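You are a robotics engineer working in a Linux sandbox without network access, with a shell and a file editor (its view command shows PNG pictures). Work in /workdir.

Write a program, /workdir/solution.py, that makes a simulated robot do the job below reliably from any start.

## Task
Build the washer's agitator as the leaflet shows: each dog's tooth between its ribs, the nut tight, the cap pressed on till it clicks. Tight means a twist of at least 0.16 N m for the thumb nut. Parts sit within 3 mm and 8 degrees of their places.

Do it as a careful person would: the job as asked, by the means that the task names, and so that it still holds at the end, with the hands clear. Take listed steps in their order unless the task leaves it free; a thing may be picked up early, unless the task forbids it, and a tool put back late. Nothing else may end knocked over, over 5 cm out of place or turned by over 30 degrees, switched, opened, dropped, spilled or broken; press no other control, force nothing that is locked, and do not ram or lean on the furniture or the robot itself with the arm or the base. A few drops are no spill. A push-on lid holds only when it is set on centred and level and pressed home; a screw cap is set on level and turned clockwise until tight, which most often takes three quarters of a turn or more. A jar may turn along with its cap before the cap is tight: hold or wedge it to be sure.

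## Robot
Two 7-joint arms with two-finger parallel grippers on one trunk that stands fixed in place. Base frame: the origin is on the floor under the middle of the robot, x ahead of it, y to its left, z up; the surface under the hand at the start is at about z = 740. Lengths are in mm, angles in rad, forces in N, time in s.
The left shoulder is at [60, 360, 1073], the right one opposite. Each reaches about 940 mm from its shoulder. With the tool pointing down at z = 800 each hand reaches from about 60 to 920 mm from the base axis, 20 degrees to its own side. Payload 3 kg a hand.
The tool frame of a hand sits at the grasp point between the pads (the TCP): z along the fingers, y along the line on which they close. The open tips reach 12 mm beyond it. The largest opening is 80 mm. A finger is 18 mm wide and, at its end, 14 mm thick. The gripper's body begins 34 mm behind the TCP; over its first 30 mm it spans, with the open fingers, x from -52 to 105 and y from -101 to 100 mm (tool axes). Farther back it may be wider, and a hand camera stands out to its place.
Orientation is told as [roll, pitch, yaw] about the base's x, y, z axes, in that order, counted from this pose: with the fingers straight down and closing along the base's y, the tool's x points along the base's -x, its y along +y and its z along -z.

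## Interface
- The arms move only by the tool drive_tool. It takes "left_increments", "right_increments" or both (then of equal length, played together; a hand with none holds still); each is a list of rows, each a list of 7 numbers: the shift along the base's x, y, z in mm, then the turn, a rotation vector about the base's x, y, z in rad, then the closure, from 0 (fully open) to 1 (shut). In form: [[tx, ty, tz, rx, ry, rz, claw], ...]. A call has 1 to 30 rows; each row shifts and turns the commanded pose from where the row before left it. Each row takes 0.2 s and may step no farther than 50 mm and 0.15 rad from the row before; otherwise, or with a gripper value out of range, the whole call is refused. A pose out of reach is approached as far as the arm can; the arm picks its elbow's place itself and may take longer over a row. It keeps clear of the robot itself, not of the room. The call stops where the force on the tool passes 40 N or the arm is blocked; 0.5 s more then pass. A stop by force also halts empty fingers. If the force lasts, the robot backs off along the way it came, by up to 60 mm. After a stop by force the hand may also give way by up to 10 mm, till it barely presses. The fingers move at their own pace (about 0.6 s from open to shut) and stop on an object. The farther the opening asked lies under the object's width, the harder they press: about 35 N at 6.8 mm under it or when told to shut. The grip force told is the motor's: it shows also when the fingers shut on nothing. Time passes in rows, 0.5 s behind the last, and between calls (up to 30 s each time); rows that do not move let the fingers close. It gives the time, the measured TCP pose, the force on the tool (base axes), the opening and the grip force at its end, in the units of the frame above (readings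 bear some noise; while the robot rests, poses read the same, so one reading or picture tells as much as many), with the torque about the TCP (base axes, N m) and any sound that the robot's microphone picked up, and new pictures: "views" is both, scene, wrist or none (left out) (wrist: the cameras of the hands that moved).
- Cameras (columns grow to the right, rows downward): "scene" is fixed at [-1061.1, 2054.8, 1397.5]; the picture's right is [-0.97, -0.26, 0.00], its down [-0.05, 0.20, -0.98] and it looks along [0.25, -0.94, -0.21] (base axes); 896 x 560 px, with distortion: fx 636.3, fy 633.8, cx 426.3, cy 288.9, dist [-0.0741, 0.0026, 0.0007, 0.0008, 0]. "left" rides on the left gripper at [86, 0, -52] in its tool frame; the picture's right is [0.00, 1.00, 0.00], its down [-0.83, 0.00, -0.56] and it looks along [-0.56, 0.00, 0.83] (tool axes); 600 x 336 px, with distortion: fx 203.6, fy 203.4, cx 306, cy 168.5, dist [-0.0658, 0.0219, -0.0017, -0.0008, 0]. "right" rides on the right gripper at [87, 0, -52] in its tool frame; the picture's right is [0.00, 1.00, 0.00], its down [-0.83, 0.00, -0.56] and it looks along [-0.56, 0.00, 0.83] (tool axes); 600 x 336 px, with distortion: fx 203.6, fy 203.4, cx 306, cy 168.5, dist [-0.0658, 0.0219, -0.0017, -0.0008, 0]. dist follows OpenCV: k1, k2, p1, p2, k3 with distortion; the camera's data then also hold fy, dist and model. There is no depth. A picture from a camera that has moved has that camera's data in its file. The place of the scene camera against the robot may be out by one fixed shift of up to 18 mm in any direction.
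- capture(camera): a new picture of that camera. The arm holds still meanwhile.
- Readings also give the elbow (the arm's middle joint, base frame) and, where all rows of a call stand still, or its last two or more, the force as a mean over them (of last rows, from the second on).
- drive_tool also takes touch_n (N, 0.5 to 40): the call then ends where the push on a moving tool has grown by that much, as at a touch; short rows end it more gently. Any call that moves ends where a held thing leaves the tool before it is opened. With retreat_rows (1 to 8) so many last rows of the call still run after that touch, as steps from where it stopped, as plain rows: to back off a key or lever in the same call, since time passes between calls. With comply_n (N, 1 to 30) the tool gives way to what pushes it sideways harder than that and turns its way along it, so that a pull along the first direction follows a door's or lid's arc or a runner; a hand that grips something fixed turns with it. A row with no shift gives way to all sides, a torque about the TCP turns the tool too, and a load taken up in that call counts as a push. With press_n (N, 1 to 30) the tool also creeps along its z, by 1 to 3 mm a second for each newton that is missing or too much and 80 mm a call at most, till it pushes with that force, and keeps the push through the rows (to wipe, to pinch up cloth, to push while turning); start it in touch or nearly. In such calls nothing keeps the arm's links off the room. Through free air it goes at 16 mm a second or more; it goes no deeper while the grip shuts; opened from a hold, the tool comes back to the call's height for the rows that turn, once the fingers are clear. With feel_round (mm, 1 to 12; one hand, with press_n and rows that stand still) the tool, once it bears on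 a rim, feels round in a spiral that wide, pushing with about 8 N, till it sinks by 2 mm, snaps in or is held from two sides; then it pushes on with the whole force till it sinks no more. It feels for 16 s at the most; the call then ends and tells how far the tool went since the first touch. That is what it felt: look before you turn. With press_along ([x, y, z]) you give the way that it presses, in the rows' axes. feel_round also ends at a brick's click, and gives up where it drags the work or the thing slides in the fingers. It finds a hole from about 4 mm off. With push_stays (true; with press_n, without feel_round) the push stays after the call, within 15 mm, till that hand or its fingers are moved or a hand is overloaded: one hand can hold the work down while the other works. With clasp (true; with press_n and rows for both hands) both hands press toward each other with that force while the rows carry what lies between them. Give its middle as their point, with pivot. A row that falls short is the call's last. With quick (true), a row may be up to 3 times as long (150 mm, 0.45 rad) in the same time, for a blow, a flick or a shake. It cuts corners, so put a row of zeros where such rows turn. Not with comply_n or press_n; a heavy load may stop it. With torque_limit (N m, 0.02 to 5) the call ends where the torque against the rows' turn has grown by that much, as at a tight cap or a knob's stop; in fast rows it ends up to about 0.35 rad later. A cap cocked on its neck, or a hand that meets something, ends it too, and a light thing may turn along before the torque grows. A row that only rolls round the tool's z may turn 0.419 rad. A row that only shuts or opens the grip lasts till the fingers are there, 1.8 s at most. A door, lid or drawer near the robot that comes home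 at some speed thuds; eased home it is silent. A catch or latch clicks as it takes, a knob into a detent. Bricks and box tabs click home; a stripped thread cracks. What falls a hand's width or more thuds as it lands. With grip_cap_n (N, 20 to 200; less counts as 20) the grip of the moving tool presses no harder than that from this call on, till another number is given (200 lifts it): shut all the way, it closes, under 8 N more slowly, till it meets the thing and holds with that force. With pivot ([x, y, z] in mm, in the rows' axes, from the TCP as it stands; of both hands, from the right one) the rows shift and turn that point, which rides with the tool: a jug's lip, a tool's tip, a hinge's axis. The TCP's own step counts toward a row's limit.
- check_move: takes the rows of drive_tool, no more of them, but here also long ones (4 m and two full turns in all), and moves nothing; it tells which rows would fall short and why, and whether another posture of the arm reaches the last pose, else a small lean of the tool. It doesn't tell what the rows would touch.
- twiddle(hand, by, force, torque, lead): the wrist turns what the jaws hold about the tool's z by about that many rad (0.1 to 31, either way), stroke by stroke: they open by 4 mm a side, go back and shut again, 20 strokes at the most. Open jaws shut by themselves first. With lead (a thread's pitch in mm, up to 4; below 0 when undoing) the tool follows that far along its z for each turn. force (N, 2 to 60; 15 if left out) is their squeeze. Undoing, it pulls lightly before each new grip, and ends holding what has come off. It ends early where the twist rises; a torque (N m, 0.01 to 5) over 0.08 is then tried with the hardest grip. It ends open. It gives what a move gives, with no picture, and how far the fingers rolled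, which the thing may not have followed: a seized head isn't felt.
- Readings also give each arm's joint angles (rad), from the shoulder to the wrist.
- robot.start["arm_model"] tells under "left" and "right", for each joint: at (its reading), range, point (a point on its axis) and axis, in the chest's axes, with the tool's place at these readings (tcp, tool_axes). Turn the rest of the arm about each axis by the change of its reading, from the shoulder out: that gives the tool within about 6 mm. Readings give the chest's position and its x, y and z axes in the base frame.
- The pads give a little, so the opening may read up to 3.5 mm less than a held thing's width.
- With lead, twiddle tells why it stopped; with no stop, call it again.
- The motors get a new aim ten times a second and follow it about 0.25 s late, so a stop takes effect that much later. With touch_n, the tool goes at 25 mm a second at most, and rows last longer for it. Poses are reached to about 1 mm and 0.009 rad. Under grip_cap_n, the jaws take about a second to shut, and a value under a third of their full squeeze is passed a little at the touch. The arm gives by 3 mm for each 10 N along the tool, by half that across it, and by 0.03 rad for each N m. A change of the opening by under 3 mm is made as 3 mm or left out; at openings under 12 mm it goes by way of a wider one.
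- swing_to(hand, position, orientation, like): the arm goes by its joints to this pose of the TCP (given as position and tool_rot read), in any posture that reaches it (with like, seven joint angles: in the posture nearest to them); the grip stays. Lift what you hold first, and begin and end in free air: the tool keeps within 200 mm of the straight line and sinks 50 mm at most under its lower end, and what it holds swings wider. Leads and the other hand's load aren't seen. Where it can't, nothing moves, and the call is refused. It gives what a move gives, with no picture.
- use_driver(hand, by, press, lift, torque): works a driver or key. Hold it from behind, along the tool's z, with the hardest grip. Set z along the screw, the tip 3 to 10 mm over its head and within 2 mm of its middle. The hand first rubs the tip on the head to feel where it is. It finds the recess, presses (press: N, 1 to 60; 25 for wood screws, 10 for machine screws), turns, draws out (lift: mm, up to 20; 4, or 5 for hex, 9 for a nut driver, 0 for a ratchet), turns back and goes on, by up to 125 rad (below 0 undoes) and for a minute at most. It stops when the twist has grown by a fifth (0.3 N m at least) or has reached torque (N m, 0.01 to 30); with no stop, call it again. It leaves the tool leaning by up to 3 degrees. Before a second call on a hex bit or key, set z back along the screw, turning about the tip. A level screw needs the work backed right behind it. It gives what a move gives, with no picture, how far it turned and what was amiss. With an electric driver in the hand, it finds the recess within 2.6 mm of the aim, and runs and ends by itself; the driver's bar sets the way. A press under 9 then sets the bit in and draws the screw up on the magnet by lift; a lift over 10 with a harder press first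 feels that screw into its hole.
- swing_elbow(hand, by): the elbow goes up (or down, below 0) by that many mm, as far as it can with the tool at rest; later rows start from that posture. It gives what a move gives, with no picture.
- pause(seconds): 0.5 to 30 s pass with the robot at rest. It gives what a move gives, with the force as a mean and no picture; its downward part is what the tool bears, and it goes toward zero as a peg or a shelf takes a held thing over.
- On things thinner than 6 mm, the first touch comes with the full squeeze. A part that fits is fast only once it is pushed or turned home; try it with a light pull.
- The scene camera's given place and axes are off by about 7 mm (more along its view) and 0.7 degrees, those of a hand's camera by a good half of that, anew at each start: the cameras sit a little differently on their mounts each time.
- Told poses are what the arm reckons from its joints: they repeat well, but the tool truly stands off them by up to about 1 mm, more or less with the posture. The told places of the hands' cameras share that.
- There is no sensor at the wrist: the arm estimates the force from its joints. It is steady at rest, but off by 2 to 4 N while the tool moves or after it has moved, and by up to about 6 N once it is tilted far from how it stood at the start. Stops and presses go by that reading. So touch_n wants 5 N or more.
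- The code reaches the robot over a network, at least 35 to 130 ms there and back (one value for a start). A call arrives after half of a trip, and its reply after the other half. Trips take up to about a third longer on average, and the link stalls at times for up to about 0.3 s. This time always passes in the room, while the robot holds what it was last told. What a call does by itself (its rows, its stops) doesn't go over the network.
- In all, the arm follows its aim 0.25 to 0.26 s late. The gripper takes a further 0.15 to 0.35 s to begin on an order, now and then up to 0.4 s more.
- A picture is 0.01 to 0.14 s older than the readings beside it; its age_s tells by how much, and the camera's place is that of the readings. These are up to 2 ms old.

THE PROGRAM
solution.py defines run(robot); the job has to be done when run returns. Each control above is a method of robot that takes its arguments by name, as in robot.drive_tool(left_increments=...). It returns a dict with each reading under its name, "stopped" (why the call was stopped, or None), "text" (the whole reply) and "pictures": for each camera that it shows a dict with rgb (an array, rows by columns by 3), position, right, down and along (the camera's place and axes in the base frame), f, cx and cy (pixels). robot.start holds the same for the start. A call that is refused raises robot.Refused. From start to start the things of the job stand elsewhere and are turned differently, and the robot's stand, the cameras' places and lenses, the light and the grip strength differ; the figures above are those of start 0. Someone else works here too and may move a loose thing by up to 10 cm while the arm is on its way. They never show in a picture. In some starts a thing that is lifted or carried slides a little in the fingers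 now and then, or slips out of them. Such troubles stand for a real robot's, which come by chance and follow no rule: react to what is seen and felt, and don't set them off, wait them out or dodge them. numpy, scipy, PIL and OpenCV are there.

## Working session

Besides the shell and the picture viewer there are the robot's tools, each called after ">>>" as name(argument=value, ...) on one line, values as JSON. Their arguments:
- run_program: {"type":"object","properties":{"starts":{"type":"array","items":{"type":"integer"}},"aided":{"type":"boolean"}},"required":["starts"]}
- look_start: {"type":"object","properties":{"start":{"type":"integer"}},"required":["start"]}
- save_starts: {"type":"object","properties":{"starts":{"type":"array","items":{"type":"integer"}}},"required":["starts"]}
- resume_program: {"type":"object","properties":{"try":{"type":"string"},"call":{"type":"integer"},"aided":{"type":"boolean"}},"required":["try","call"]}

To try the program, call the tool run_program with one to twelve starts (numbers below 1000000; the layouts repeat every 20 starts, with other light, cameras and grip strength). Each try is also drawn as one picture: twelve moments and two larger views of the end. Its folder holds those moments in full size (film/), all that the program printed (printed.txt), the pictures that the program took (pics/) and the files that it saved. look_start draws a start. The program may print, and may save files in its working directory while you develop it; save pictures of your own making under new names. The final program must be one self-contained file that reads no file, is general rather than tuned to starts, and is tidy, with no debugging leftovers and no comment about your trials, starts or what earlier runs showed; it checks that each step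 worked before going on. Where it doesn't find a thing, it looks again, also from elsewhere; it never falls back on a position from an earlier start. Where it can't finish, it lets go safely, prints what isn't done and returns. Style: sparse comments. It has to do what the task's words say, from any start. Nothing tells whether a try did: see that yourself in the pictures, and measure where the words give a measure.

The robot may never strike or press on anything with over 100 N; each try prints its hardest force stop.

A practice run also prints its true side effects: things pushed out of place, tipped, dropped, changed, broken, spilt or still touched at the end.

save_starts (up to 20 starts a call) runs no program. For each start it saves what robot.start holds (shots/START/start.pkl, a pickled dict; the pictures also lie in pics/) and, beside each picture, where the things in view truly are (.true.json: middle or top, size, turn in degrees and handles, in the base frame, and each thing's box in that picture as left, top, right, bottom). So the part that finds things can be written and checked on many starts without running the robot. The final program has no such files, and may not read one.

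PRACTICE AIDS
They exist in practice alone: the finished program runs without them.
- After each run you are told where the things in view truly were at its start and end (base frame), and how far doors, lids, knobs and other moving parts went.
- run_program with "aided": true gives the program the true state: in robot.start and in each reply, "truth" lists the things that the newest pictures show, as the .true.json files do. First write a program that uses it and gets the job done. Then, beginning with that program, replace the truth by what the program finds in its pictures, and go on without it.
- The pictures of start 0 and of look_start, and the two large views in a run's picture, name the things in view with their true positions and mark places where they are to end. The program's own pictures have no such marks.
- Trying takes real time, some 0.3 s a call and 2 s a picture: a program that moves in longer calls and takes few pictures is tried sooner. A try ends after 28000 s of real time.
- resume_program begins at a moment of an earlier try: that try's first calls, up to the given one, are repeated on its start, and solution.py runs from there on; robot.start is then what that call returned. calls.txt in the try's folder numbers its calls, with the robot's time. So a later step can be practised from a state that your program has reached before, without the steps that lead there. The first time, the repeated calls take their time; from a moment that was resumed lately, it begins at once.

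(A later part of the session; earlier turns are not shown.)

View /tmp/a.png

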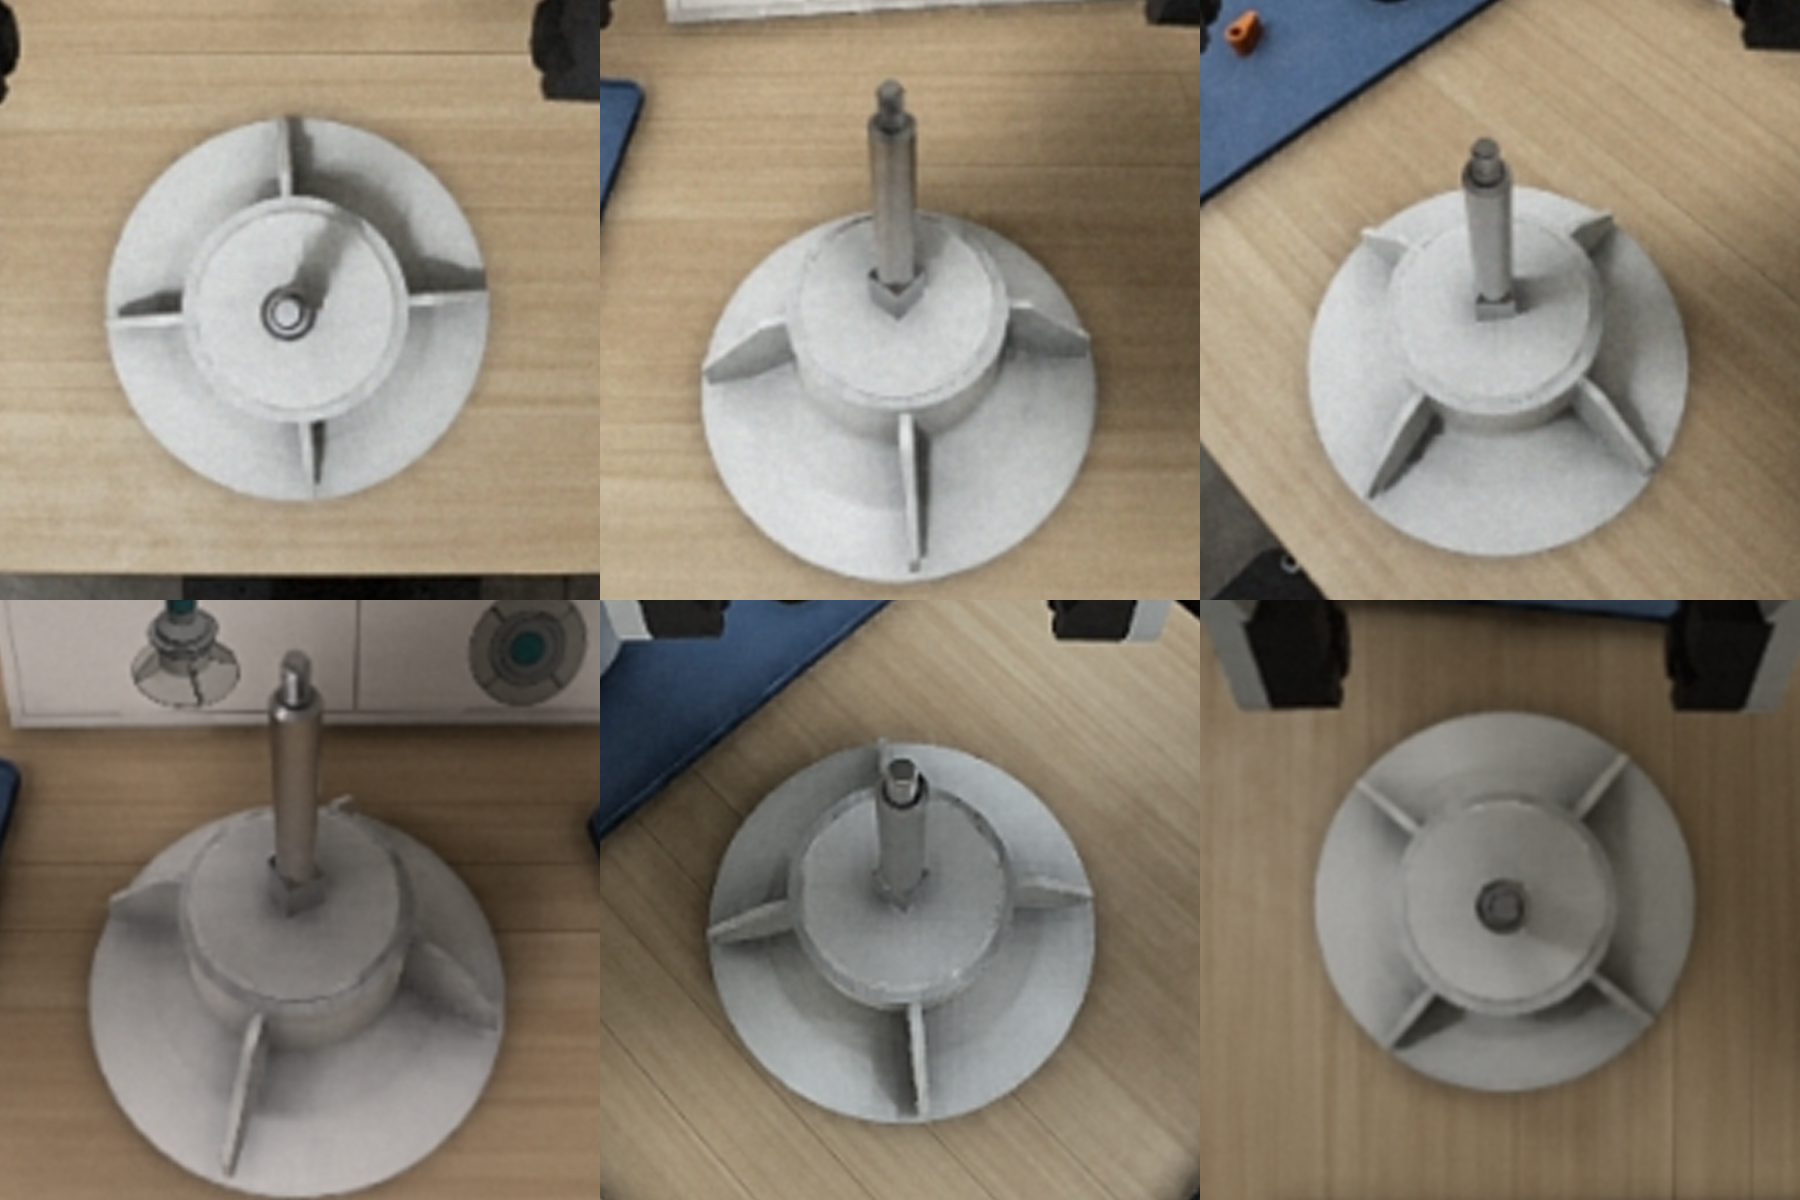

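```bash
cd /workdir; ls; ls dev dev/old runs; wc -l dev/*.py; cat dev/p_kin.py
```

```text
dev
pics
runs
shots
solution.py
start0
dev:
am.py
d_collect.py
ds.py
fit.py
lib1.py
lib2.py
old
p_hand.py
p_kin.py
p_room.py
t_kin.py
vz.py
x_cam.pkl

dev/old:
e1.py
e10.py
e2.py
e3.py
e4.py
e5.py
e6.py
e7.py
e8.py
e9.py
kin.py
lib0.py
m1.py
m2.py
m3.py
p_kin0.py

runs:
002_start1
003_start0
004_start0
005_start0
006_start0
007_start0
008_start0
009_start0
010_start0
011_start0
012_start0
013_start0
014_start0
014_start16
015_start0
015_start16
016_start10
016_start13
016_start15
016_start3
016_start6
016_start8
017_start15
018_start10
019_start10
    1 dev/am.py
   56 dev/d_collect.py
    5 dev/ds.py
   83 dev/fit.py
   54 dev/lib1.py
   21 dev/lib2.py
  140 dev/p_hand.py
  129 dev/p_kin.py
   45 dev/p_room.py
   20 dev/t_kin.py
   40 dev/vz.py
  594 total
"""Builds the washer's agitator: thrust ring, cam, four dogs, auger, bearing, thumb nut and cap.

Lengths are in mm and angles in rad. A pose is a pair (point, axes). A station is a pose of the
tool given as (x, y, z, azimuth, tilt): the hand leans by the tilt towards the azimuth.
"""
import itertools
import math
from dataclasses import dataclass

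import cv2
import numpy as np
from scipy.optimize import least_squares
from scipy.spatial.transform import Rotation

TABLE = 740.0
UP = np.array([0.0, 0.0, 1.0])
DOWNWARD = np.diag([-1.0, 1.0, -1.0])
QUARTER = math.pi / 2
rad = math.radians


class Upset(Exception):
    """A step did not go as planned."""


# ---------------------------------------------------------------- geometry

def turn(v):
    return Rotation.from_rotvec(v).as_matrix()


def turn_of(R):
    return Rotation.from_matrix(R).as_rotvec()


def spin(a):
    return turn(np.multiply.outer(a, UP))


def heading(a):
    return np.array([math.cos(a), math.sin(a), 0.0])


def wrap(a, period=2 * math.pi):
    return (a + period / 2) % period - period / 2


def pose_of(station):
    return station[..., :3], spin(station[..., 3]) @ turn(np.multiply.outer(station[..., 4], [0, 1.0, 0])) @ DOWNWARD


def raised(station, by):
    return station + [0, 0, by, 0, 0]


def between(stations, reach, angle):
    """Stations at most so far apart along the straight legs of one route, or of a batch of routes."""
    steps = []
    for k in range(stations.shape[-2] - 1):
        a, d = stations[..., k, :], stations[..., k + 1, :] - stations[..., k, :]
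        n = max(np.linalg.norm(d[..., :3], axis=-1).max() / reach, np.linalg.norm(d[..., 3:], axis=-1).max() / angle)
        steps += [a + d * (i + 1) / math.ceil(n) for i in range(math.ceil(n))]
    return steps


class Chain:
    """An arm's kinematics, on batches of joint angles."""

    def __init__(self, model, chest):
        self.at = np.array(model["at"])
        self.low, self.high = np.array(model["range"]).T
        self.points = np.array(model["point"]) + chest
        self.axes = np.array(model["axis"])
        self.axes /= np.linalg.norm(self.axes, axis=1, keepdims=True)
        self.tcp = np.array(model["tcp"]) + chest
        self.tool = Rotation.from_matrix(np.array(model["tool_axes"]).T).as_matrix()
        self.side = np.sign(self.points[0, 1])

    def forward(self, q):
        """The tool's pose, and each joint's point and axis."""
        R, t = np.tile(np.eye(3), (len(q), 1, 1)), np.zeros((len(q), 3))
        points, axes = [], []
        for i in range(7):
            p, a = R @ self.points[i] + t, R @ self.axes[i]
            Q = turn(a * (q[:, i:i + 1] - self.at[i]))
            R, t = Q @ R, (Q @ (t - p)[..., None])[..., 0] + p
            points.append(p)
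            axes.append(a)
        return R @ self.tcp + t, R @ self.tool, np.stack(points, 1), np.stack(axes, 1)

    def inverse(self, q, p, R, rounds, weights=1.0):
        """Least joint motion towards a pose, as the arm does it, and whether that gets there."""
        for _ in range(rounds):
            at, now, points, axes = self.forward(q)
            miss = np.c_[(p - at) / 300, turn_of(R @ now.transpose(0, 2, 1))]
            J = np.concatenate([np.cross(axes, at[:, None] - points) / 300, axes], 2) * np.reshape(weights, (-1, 1))
            step = (J @ np.linalg.solve(J.transpose(0, 2, 1) @ J + 1e-4 * np.eye(6), miss[..., None]))[..., 0]
            q = np.clip(q + step / np.maximum(1, abs(step).max(1, keepdims=True) / 0.4), self.low, self.high)
        return q, abs(miss).max(1) < 0.01

    def postures(self, stations):
        """Several postures for each of the stations, and the number of the station that each belongs to."""
        seeds = np.array([[-0.7 * q3, 0.3, q3, 2.0, 0.0, 1.1, q7] for q3 in np.arange(-1.5, 1.6, 0.5) for q7 in (-2.9, -0.8, 1.3)])
        owner = np.repeat(np.arange(len(stations)), len(seeds))
        p, R = pose_of(stations[owner])
        q = np.tile(seeds, (len(stations), 1))
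        q[:, 0] -= self.side * np.arctan2(p[:, 1] - self.points[0, 1], p[:, 0] - self.points[0, 0])
        q, _ = self.inverse(q, p, R, 20, np.array([1, 1, 0.05, 1, 1, 1, 1]))
        q, reached = self.inverse(q, p, R, 5)
        distinct = np.unique(np.c_[owner, np.round(q[:, [2, 6]] * 2)][reached], axis=0, return_index=True)[1]
        return q[reached][distinct], owner[reached][distinct]

    def ease(self, q, room):
        """How far postures keep from joint limits, singular stretches, the trunk and the room (rad, or alike)."""
        p, R, points, _ = self.forward(q)
        elbow, wrist = points[:, 3], points[:, 5]
        links = np.stack([p - 140 * R[..., 2], points[:, 6], wrist, (3 * wrist + elbow) / 4, (wrist + elbow) / 2], 1)
        return np.min([np.minimum(q - self.low, self.high - q).min(1), q[:, 5] - 0.1, q[:, 3] - 0.45,
                       (elbow[:, 2] - 1080) / 250, (self.side * elbow[:, 1] - 130) / 200, (660 - abs(elbow[:, 1])) / 200,
                       (room.distance(links).min(1) - 60) / 80], axis=0)

    def follow(self, q, routes, room):
        """The least ease of postures that are driven along their routes."""
        least = np.full(len(q), np.inf)
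        for step in between(routes, 60, 0.3):
            q, reached = self.inverse(q, *pose_of(step), 4)
            least = np.minimum(least, np.where(reached, self.ease(q, room), -1))
        return least
```

```bash
cd /workdir; cat dev/p_room.py dev/p_hand.py
```

```text
# ---------------------------------------------------------------- keeping clear

def finger_boxes(gap):
    """Boxes (low corner, high corner) around the fingers, in the tool's frame."""
    half = np.array([[[-9, 0, -5], [9, 14.5, 11]], [[-9, 9, -13], [9, 20.5, -5]], [[-9, 11, -36], [9, 27, -13]]]) + [0, gap / 2, 0]
    return np.concatenate([half, np.sort(half * [1, -1, 1], axis=1)])


def hand_points(gap):
    """Points on the hand where it may meet something, in the tool's frame."""
    body = [[[-20, -101, -75], [20, 101, -34]], [[-52, -16, -82], [-27, 16, -46]], [[73, -13, -85], [108, 13, -52]]]
    points = []
    for low, high in np.concatenate([finger_boxes(gap), body]):
        grid = [np.linspace(low[k], high[k], int((high[k] - low[k]) / step) + 2) for k, step in enumerate((14, 10, 45))]
        points += list(itertools.product(*grid))
    return np.array(points)


class Room:
    """The things on the table, as they were last seen."""

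    def __init__(self, things=()):
        self.things = list(things)

    def without(self, *things):
        return Room(t for t in self.things if t not in things)

    def all(self, *kinds):
        return [t for t in self.things if t.kind in kinds]

    def distance(self, points):
        least = np.full(points.shape[:-1], 500.0)
        for thing in self.things:
            least = np.minimum(least, SHAPES[thing.kind].distance((points - thing.p) @ thing.R))
        return least

    def clearance(self, routes, points):
        """The least distance that points of the tool keep from everything, along each of the routes."""
        least = np.full(len(routes), 500.0)
        for step in [routes[:, 0]] + between(routes, 30, 0.3):
            p, R = pose_of(step)
            least = np.minimum(least, self.distance(p[:, None] + points @ R.transpose(0, 2, 1)).min(1))
        return least


# ---------------------------------------------------------------- moving

class Hand:
    """One arm with its gripper and camera."""

    def __init__(self, robot, side):
        self.robot, self.side = robot, side
        self.chain = Chain(robot.start["arm_model"][side], np.array(robot.start["chest position"]))
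        self.perch = np.array([450.0, self.chain.side * 400, TABLE + 380])
        self.camera = Camera()
        self.closure = 0.0
        self.aim = np.zeros(5)
        self.read(robot.start)
        self.aim = self.station

    def read(self, reply):
        self.text, self.stopped, self.pictures = reply["text"], reply["stopped"], reply.get("pictures")
        self.p = np.array(reply[self.side + "_position"], float)
        self.R = Rotation.from_euler("xyz", reply[self.side + "_tool_rot"]).as_matrix() @ DOWNWARD
        _, tilt, azimuth = reply[self.side + "_tool_rot"]
        self.station = np.r_[self.p, self.aim[3] + wrap(azimuth - self.aim[3]), tilt]
        self.gap = reply[self.side + "_finger_gap"]
        self.force = np.array(reply[self.side + "_wrist_force"])
        self.torque = np.array(reply[self.side + "_ft_torque"])
        self.joints = np.array(reply[self.side + "_joint angles"])
        return reply

    def drive(self, rows, **options):
        rows = [[*map(float, row), self.closure] for row in rows]
        for k in range(0, len(rows), 30):
            self.read(self.robot.drive_tool(**{self.side + "_increments": rows[k:k + 30]}, **options))
            if self.stopped:
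                break

    def rows(self, stations, step):
        poses = [pose_of(s) for s in [self.aim] + between(np.array([self.aim, *stations]), step, 0.14)]
        return [[*(p1 - p0), *turn_of(R1 @ R0.T)] for (p0, R0), (p1, R1) in zip(poses, poses[1:])] + [np.zeros(6)]

    def move(self, *stations, gap=None, step=45):
        """Goes through free air by way of the stations."""
        if gap is not None:
            self.closure = 1 - gap / 80
        rows = self.rows(stations, step)
        self.aim = np.array([self.aim, *stations][-1])
        self.drive(rows)
        if self.stopped:
            self.aim = self.station
            raise Upset("the %s hand was stopped: %s" % (self.side, self.stopped))
        if np.linalg.norm(self.p - self.aim[:3]) > 8 or abs(self.station - self.aim)[3:].max() > 0.08:
            self.forget_aim()
            raise Upset("the %s hand fell short of its aim" % self.side)

    def forget_aim(self):
        """Brings the commanded pose back to where the hand stands."""
        self.drive(self.rows([self.station], 45))
        self.aim = self.station

    def settle(self, station, step=45):
        """Goes to a station and takes out the error that the arm is left with."""
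        self.move(station, step=step)
        for _ in range(2):
            p, R = pose_of(station)
            shift, twist = p - self.p, turn_of(R @ self.R.T)
            if np.linalg.norm(shift) < 0.45 and np.linalg.norm(twist) < 0.007:
                break
            self.drive([np.r_[shift, twist] * 0.8, np.zeros(6)])

    def lower(self, z, force, step=4):
        """Goes straight down to a height or to a touch; tells whether it touched."""
        goal = raised(self.aim, z - self.aim[2])
        rows = self.rows([goal], step)[:-1] or [np.zeros(6)]
        self.aim = goal
        self.drive(rows, touch_n=force)
        if self.stopped:
            self.aim = self.station if "now the measured" in self.stopped else raised(goal, self.p[2] - z)
        return bool(self.stopped)

    def look(self):
        self.drive([np.zeros(6)], views="wrist")
        return Shot(self.pictures[self.side], self.camera, (self.p, self.R), self.gap)

    def leads(self, routes, room):
        """Routes that go up, across and down from here to the given ones, turning either way round."""
        found = []
        for k, route in enumerate(routes):
            for whole in (-1, 0, 1):
                shift = wrap(route[0, 3] - self.aim[3]) + self.aim[3] - route[0, 3] + whole * 2 * math.pi
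                shifted = route + [0, 0, 0, shift, 0]
                if abs(shifted[0, 3] - self.aim[3]) < 4.5:
                    top = max(self.aim[2], route[0, 2])
                    found.append((k, [self.aim, raised(self.aim, top - self.aim[2]), raised(shifted[0], top - route[0, 2]), *shifted]))
        owner, whole_routes = np.array([k for k, _ in found]), np.array([r for _, r in found])
        ease = self.chain.follow(np.tile(self.joints, (len(owner), 1)), whole_routes, room)
        clear = room.clearance(whole_routes[:, 1:4], hand_points(80 * (1 - self.closure)))
        return owner, whole_routes, np.minimum(ease, clear / 50)

    def begin(self, routes, room, costs=0.0):
        """Picks the route that the arm follows best and goes to its first station; gives its number and stations."""
        routes = np.array(routes)
        costs = np.zeros(len(routes)) + costs
        owner, whole, ease = self.leads(routes, room)
        turns = abs(whole[:, 3, 3] - self.aim[3])
        merit = np.minimum(ease, 0.4) - costs[owner] - 0.01 * turns
        best = merit.argmax()
        if ease[best] < 0.3 or costs[owner[best]] > costs.min() + 0.05:
            perched = np.concatenate([routes[:, :1], routes[:, :1], routes], 1)
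            perched[:, 0, :3], perched[:, 1, 2] = self.perch, np.maximum(self.perch[2] - 80, routes[:, 0, 2])
            q, others = self.chain.postures(perched[:, 0])
            fresh = self.chain.follow(q, perched[others], room)
            gain = np.minimum(fresh, 0.4) + 0.05 * fresh - costs[others]
            k = gain.argmax()
            if gain[k] > merit[best] + 0.08 and fresh[k] > 0:
                self.swing(perched[others[k], 0], q[k], room)
                self.move(*perched[others[k], 1:3])
                return others[k], routes[others[k]]
        if ease[best] <= 0:
            raise Upset("the %s arm finds no way there" % self.side)
        self.move(*whole[best, 1:4])
        return owner[best], whole[best, 3:]

    def rest(self, room):
        """Goes to the perch, which is high above everything."""
        if np.linalg.norm(self.p - self.perch) < 10:
            return
        stations = [[*self.perch, self.aim[3] + a, tilt] for a in np.arange(-4, 5) * 0.5 for tilt in (self.aim[4], 0.0)]
        _, whole, ease = self.leads(np.array(stations)[:, None], room)
        self.move(*whole[(np.minimum(ease, 0.3) - 0.01 * abs(whole[:, 3, 3] - self.aim[3])).argmax(), 1:])

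    def swing(self, station, posture, room):
        self.rest(room)
        try:
            self.read(self.robot.swing_to(hand=self.side, position=station[:3].tolist(), like=posture.tolist(),
                                          orientation=[0.0, float(station[4]), float(wrap(station[3]))]))
        except self.robot.Refused as refusal:
            raise Upset("the %s arm cannot swing round: %s" % (self.side, refusal))
        self.aim = self.station if self.stopped else station
        if self.stopped:
            raise Upset("the %s hand was stopped: %s" % (self.side, self.stopped))
```

```bash
cd /workdir; cat dev/d_collect.py dev/ds.py dev/vz.py
```

```text
import pickle,time
class Camera: pass
class Shot:
    def __init__(s,*a): pass
class Sh:
    def __init__(s,f): s.distance=f
def cyl(*l): return Sh(lambda P: np.min([np.maximum(np.hypot(P[...,0],P[...,1])-r,P[...,2]-h) for r,h in l],0))
SHAPES={'base':cyl((100,12),(85,45),(65,65),(50,80),(8,203)),'ring':cyl((24,9)),'cam':cyl((41,18)),'dog':cyl((13,18)),'auger':cyl((64,45),(28,105)),'cap':cyl((29,46)),'nut':cyl((16,15)),'bearing':cyl((16,8)),
 'leaflet':Sh(lambda P: np.max([abs(P[...,0])-210,P[...,2]-265,(-96-P[...,1])+0.3*P[...,2]],0))}
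class T:
    def __init__(s,k,p,yaw): s.kind,s.p,s.R,s.yaw=k,np.array(p,float),spin(yaw),yaw
def run(robot):
    H={s:Hand(robot,s) for s in('left','right')}; things={}; log=[]
    def note(tr):
        for t in tr:
            k=[k for k in SHAPES if k in t['name'] and 'tray' not in t['name']]
            if k and t['name'].split()[-1]==k[-1] or k and t['name'].split()[-1] in k:
                k=t['name'].split()[-1]; things[(k,)+(tuple(t['centre']) if k=='dog' else ())]=T(k,t['centre'][:2]+[t['foot_top_z'][0]],rad(t['yaw']))
    def snap(h,name):
        r=h.read(robot.drive_tool(**{h.side+'_increments':[[0]*6+[h.closure]]},views='wrist')); note(r['truth'])
        log.append(dict(r['pictures'][h.side],name=name,side=h.side,tcp=h.p,R=h.R,gap=h.gap,truth=r['truth'],q=h.joints))
    room=lambda: Room(things.values())
    note(robot.start['truth'])
    def view(h,at,dist,tilt,azs,name,gap=None):
        st=[]
        for a in azs:
            s=np.array([0,0,0,a,tilt]); R=pose_of(s)[1]
            s[:3]=at-R@(np.array([86.5,0,-52])+dist*np.array([-0.56,0,0.83])); st.append([s])
        try:
            h.begin(st,room())
            if gap is not None: h.move(gap=gap)
            snap(h,name)
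        except Upset as e: print(name,e)
    for h in H.values(): h.rest(room())
    for h in H.values():
        view(h,np.array([520,h.chain.side*120,740]),470,rad(34),[0.0],'wide')
        h.rest(room())
    for h in H.values():
        B=things[('base',)].p
        for i,(a,tilt,d) in enumerate([(0,34,260),(90,34,260),(-90,34,260),(0,0,260),(90,0,260),(-90,0,260),(45,10,260),(-135,20,260),(135,20,260)]):
            view(h,B+UP*(110 if tilt>15 else 125),d,rad(tilt),[rad(a)],'base%d'%i,gap=(80,50,20)[i%3])
        tr=[t for l in log for t in l['truth'] if t['name']==('blue ratchet tray' if h.side=='left' else 'blue auger tray')][0]
        view(h,np.array(tr['centre'],float),290,rad(34),[0.0],'tray',gap=80)
        view(h,np.array(tr['centre'],float),290,rad(34),[rad(-90*h.chain.side)],'tray2')
        for t in list(things.values()):
            G={'ring':(44,16,66),'cam':(44,22.6,48),'dog':(20,22.4,42)} if h.side=='left' else {'auger':(0,100,70),'bearing':(0,13.5,48),'nut':(0,14.5,46),'cap':(0,32,74)}
            if t.kind not in G: continue
            tilt,up,gap=G[t.kind]
            azs={'ring':np.arange(12)*rad(30),'cam':t.yaw+np.arange(4)*QUARTER,'dog':[t.yaw]}.get(t.kind,[0.0])
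            R=np.array([[[*(t.p+UP*(up+u)),a,rad(tilt)] for u in (130,35)] for a in azs])
            c=room().without(t).clearance(R,hand_points(gap)); R=R[c>5]
            try:
                k,r=h.begin(R,room()); h.move(r[1],gap=gap); snap(h,t.kind); h.move(r[0])
            except Exception as e: print(t.kind,repr(e),c)
        h.rest(room())
    pickle.dump(log,open('log.pkl','wb'))
import pickle,glob,numpy as np
LOGS={int(f.split('start')[-1].split('/')[0]):pickle.load(open(f,'rb')) for f in sorted(glob.glob('/workdir/runs/01[56]*/log.pkl'))}
def get(s,name,side=None): return [l for l in LOGS[s] if l['name'].startswith(name) and side in (None,l['side'])]
def true(s,name):
    return [t for l in LOGS[s] for t in l['truth'] if t['name'].endswith(name)][0]
import pickle,cv2,numpy as np
def load(run,n):
    import glob
    d=glob.glob(f'/workdir/runs/{run}*')[0]
    return pickle.load(open(f'{d}/{n}.pkl','rb'))
def proj(p,X):
    X=np.asarray(X,float); M=np.array([p['right'],p['down'],p['along']],float)
    c=(X-np.array(p['position']))@M.T
    x,y=c[...,0]/c[...,2],c[...,1]/c[...,2]
    k1,k2,p1,p2,k3=p['dist']; r2=x*x+y*y; s=1+k1*r2+k2*r2*r2+k3*r2**3
    return np.stack([p['f']*(x*s+2*p1*x*y+p2*(r2+2*x*x))+p['cx'],p['fy']*(y*s+p1*(r2+2*y*y)+2*p2*x*y)+p['cy']],-1)
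def crop(p,X,half,size=600,flip=True,gain=1.0):
    u,v=proj(p,X); s=size/(2*half)
    M=np.array([[s,0,size/2-s*u],[0,s,size/2-s*v]])
    im=cv2.warpAffine(p['rgb'][...,::-1],M,(size,size),flags=cv2.INTER_CUBIC)
    im=np.clip(im*gain,0,255).astype(np.uint8)
    return cv2.rotate(im,cv2.ROTATE_180) if flip else im
def grid(ims,n,out='/tmp/a.png'):
    ims=list(ims)
    while len(ims)%n: ims.append(np.zeros_like(ims[0]))
    cv2.imwrite(out,np.vstack([np.hstack(ims[i:i+n]) for i in range(0,len(ims),n)]))
def ortho(p,c,z,half,res=0.15):
    n=int(2*half/res); a=(np.arange(n)-n/2+.5)*res
    X=np.stack([c[0]+a[None,:]+0*a[:,None],c[1]-a[:,None]+0*a[None,:],np.full((n,n),z)],-1)
    uv=proj(p,X).astype(np.float32)
    return cv2.remap(p['rgb'][...,::-1],uv[...,0],uv[...,1],cv2.INTER_CUBIC)
def plane(p,o,u,v,ur,vr,res=0.4,tick=20,gain=1.3):
    a=np.arange(ur[0],ur[1],res); b=np.arange(vr[1],vr[0],-res)
    X=np.array(o)+a[None,:,None]*np.array(u)+b[:,None,None]*np.array(v)
    uv=proj(p,X).astype(np.float32)
    im=cv2.remap(p['rgb'][...,::-1],uv[...,0],uv[...,1],cv2.INTER_CUBIC)
    im=np.clip(im*gain,0,255).astype(np.uint8)
    if tick:
        ov=im.copy()
        for t in range(int(np.ceil(ur[0]/tick))*tick,int(ur[1]),tick):
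            x=int((t-ur[0])/res); cv2.line(ov,(x,0),(x,im.shape[0]),(0,0,255) if t==0 else (0,255,0),1); cv2.putText(im,str(t),(x+1,10),0,0.35,(255,0,0));cv2.putText(ov,str(t),(x+1,10),0,0.35,(255,0,0))
        for t in range(int(np.ceil(vr[0]/tick))*tick,int(vr[1]),tick):
            y=int((vr[1]-t)/res); cv2.line(ov,(0,y),(im.shape[1],y),(0,0,255) if t==0 else (0,255,0),1); cv2.putText(im,str(t),(0,y-1),0,0.35,(255,0,0));cv2.putText(ov,str(t),(0,y-1),0,0.35,(255,0,0))
        im=cv2.addWeighted(im,0.7,ov,0.3,0)
    return im
```

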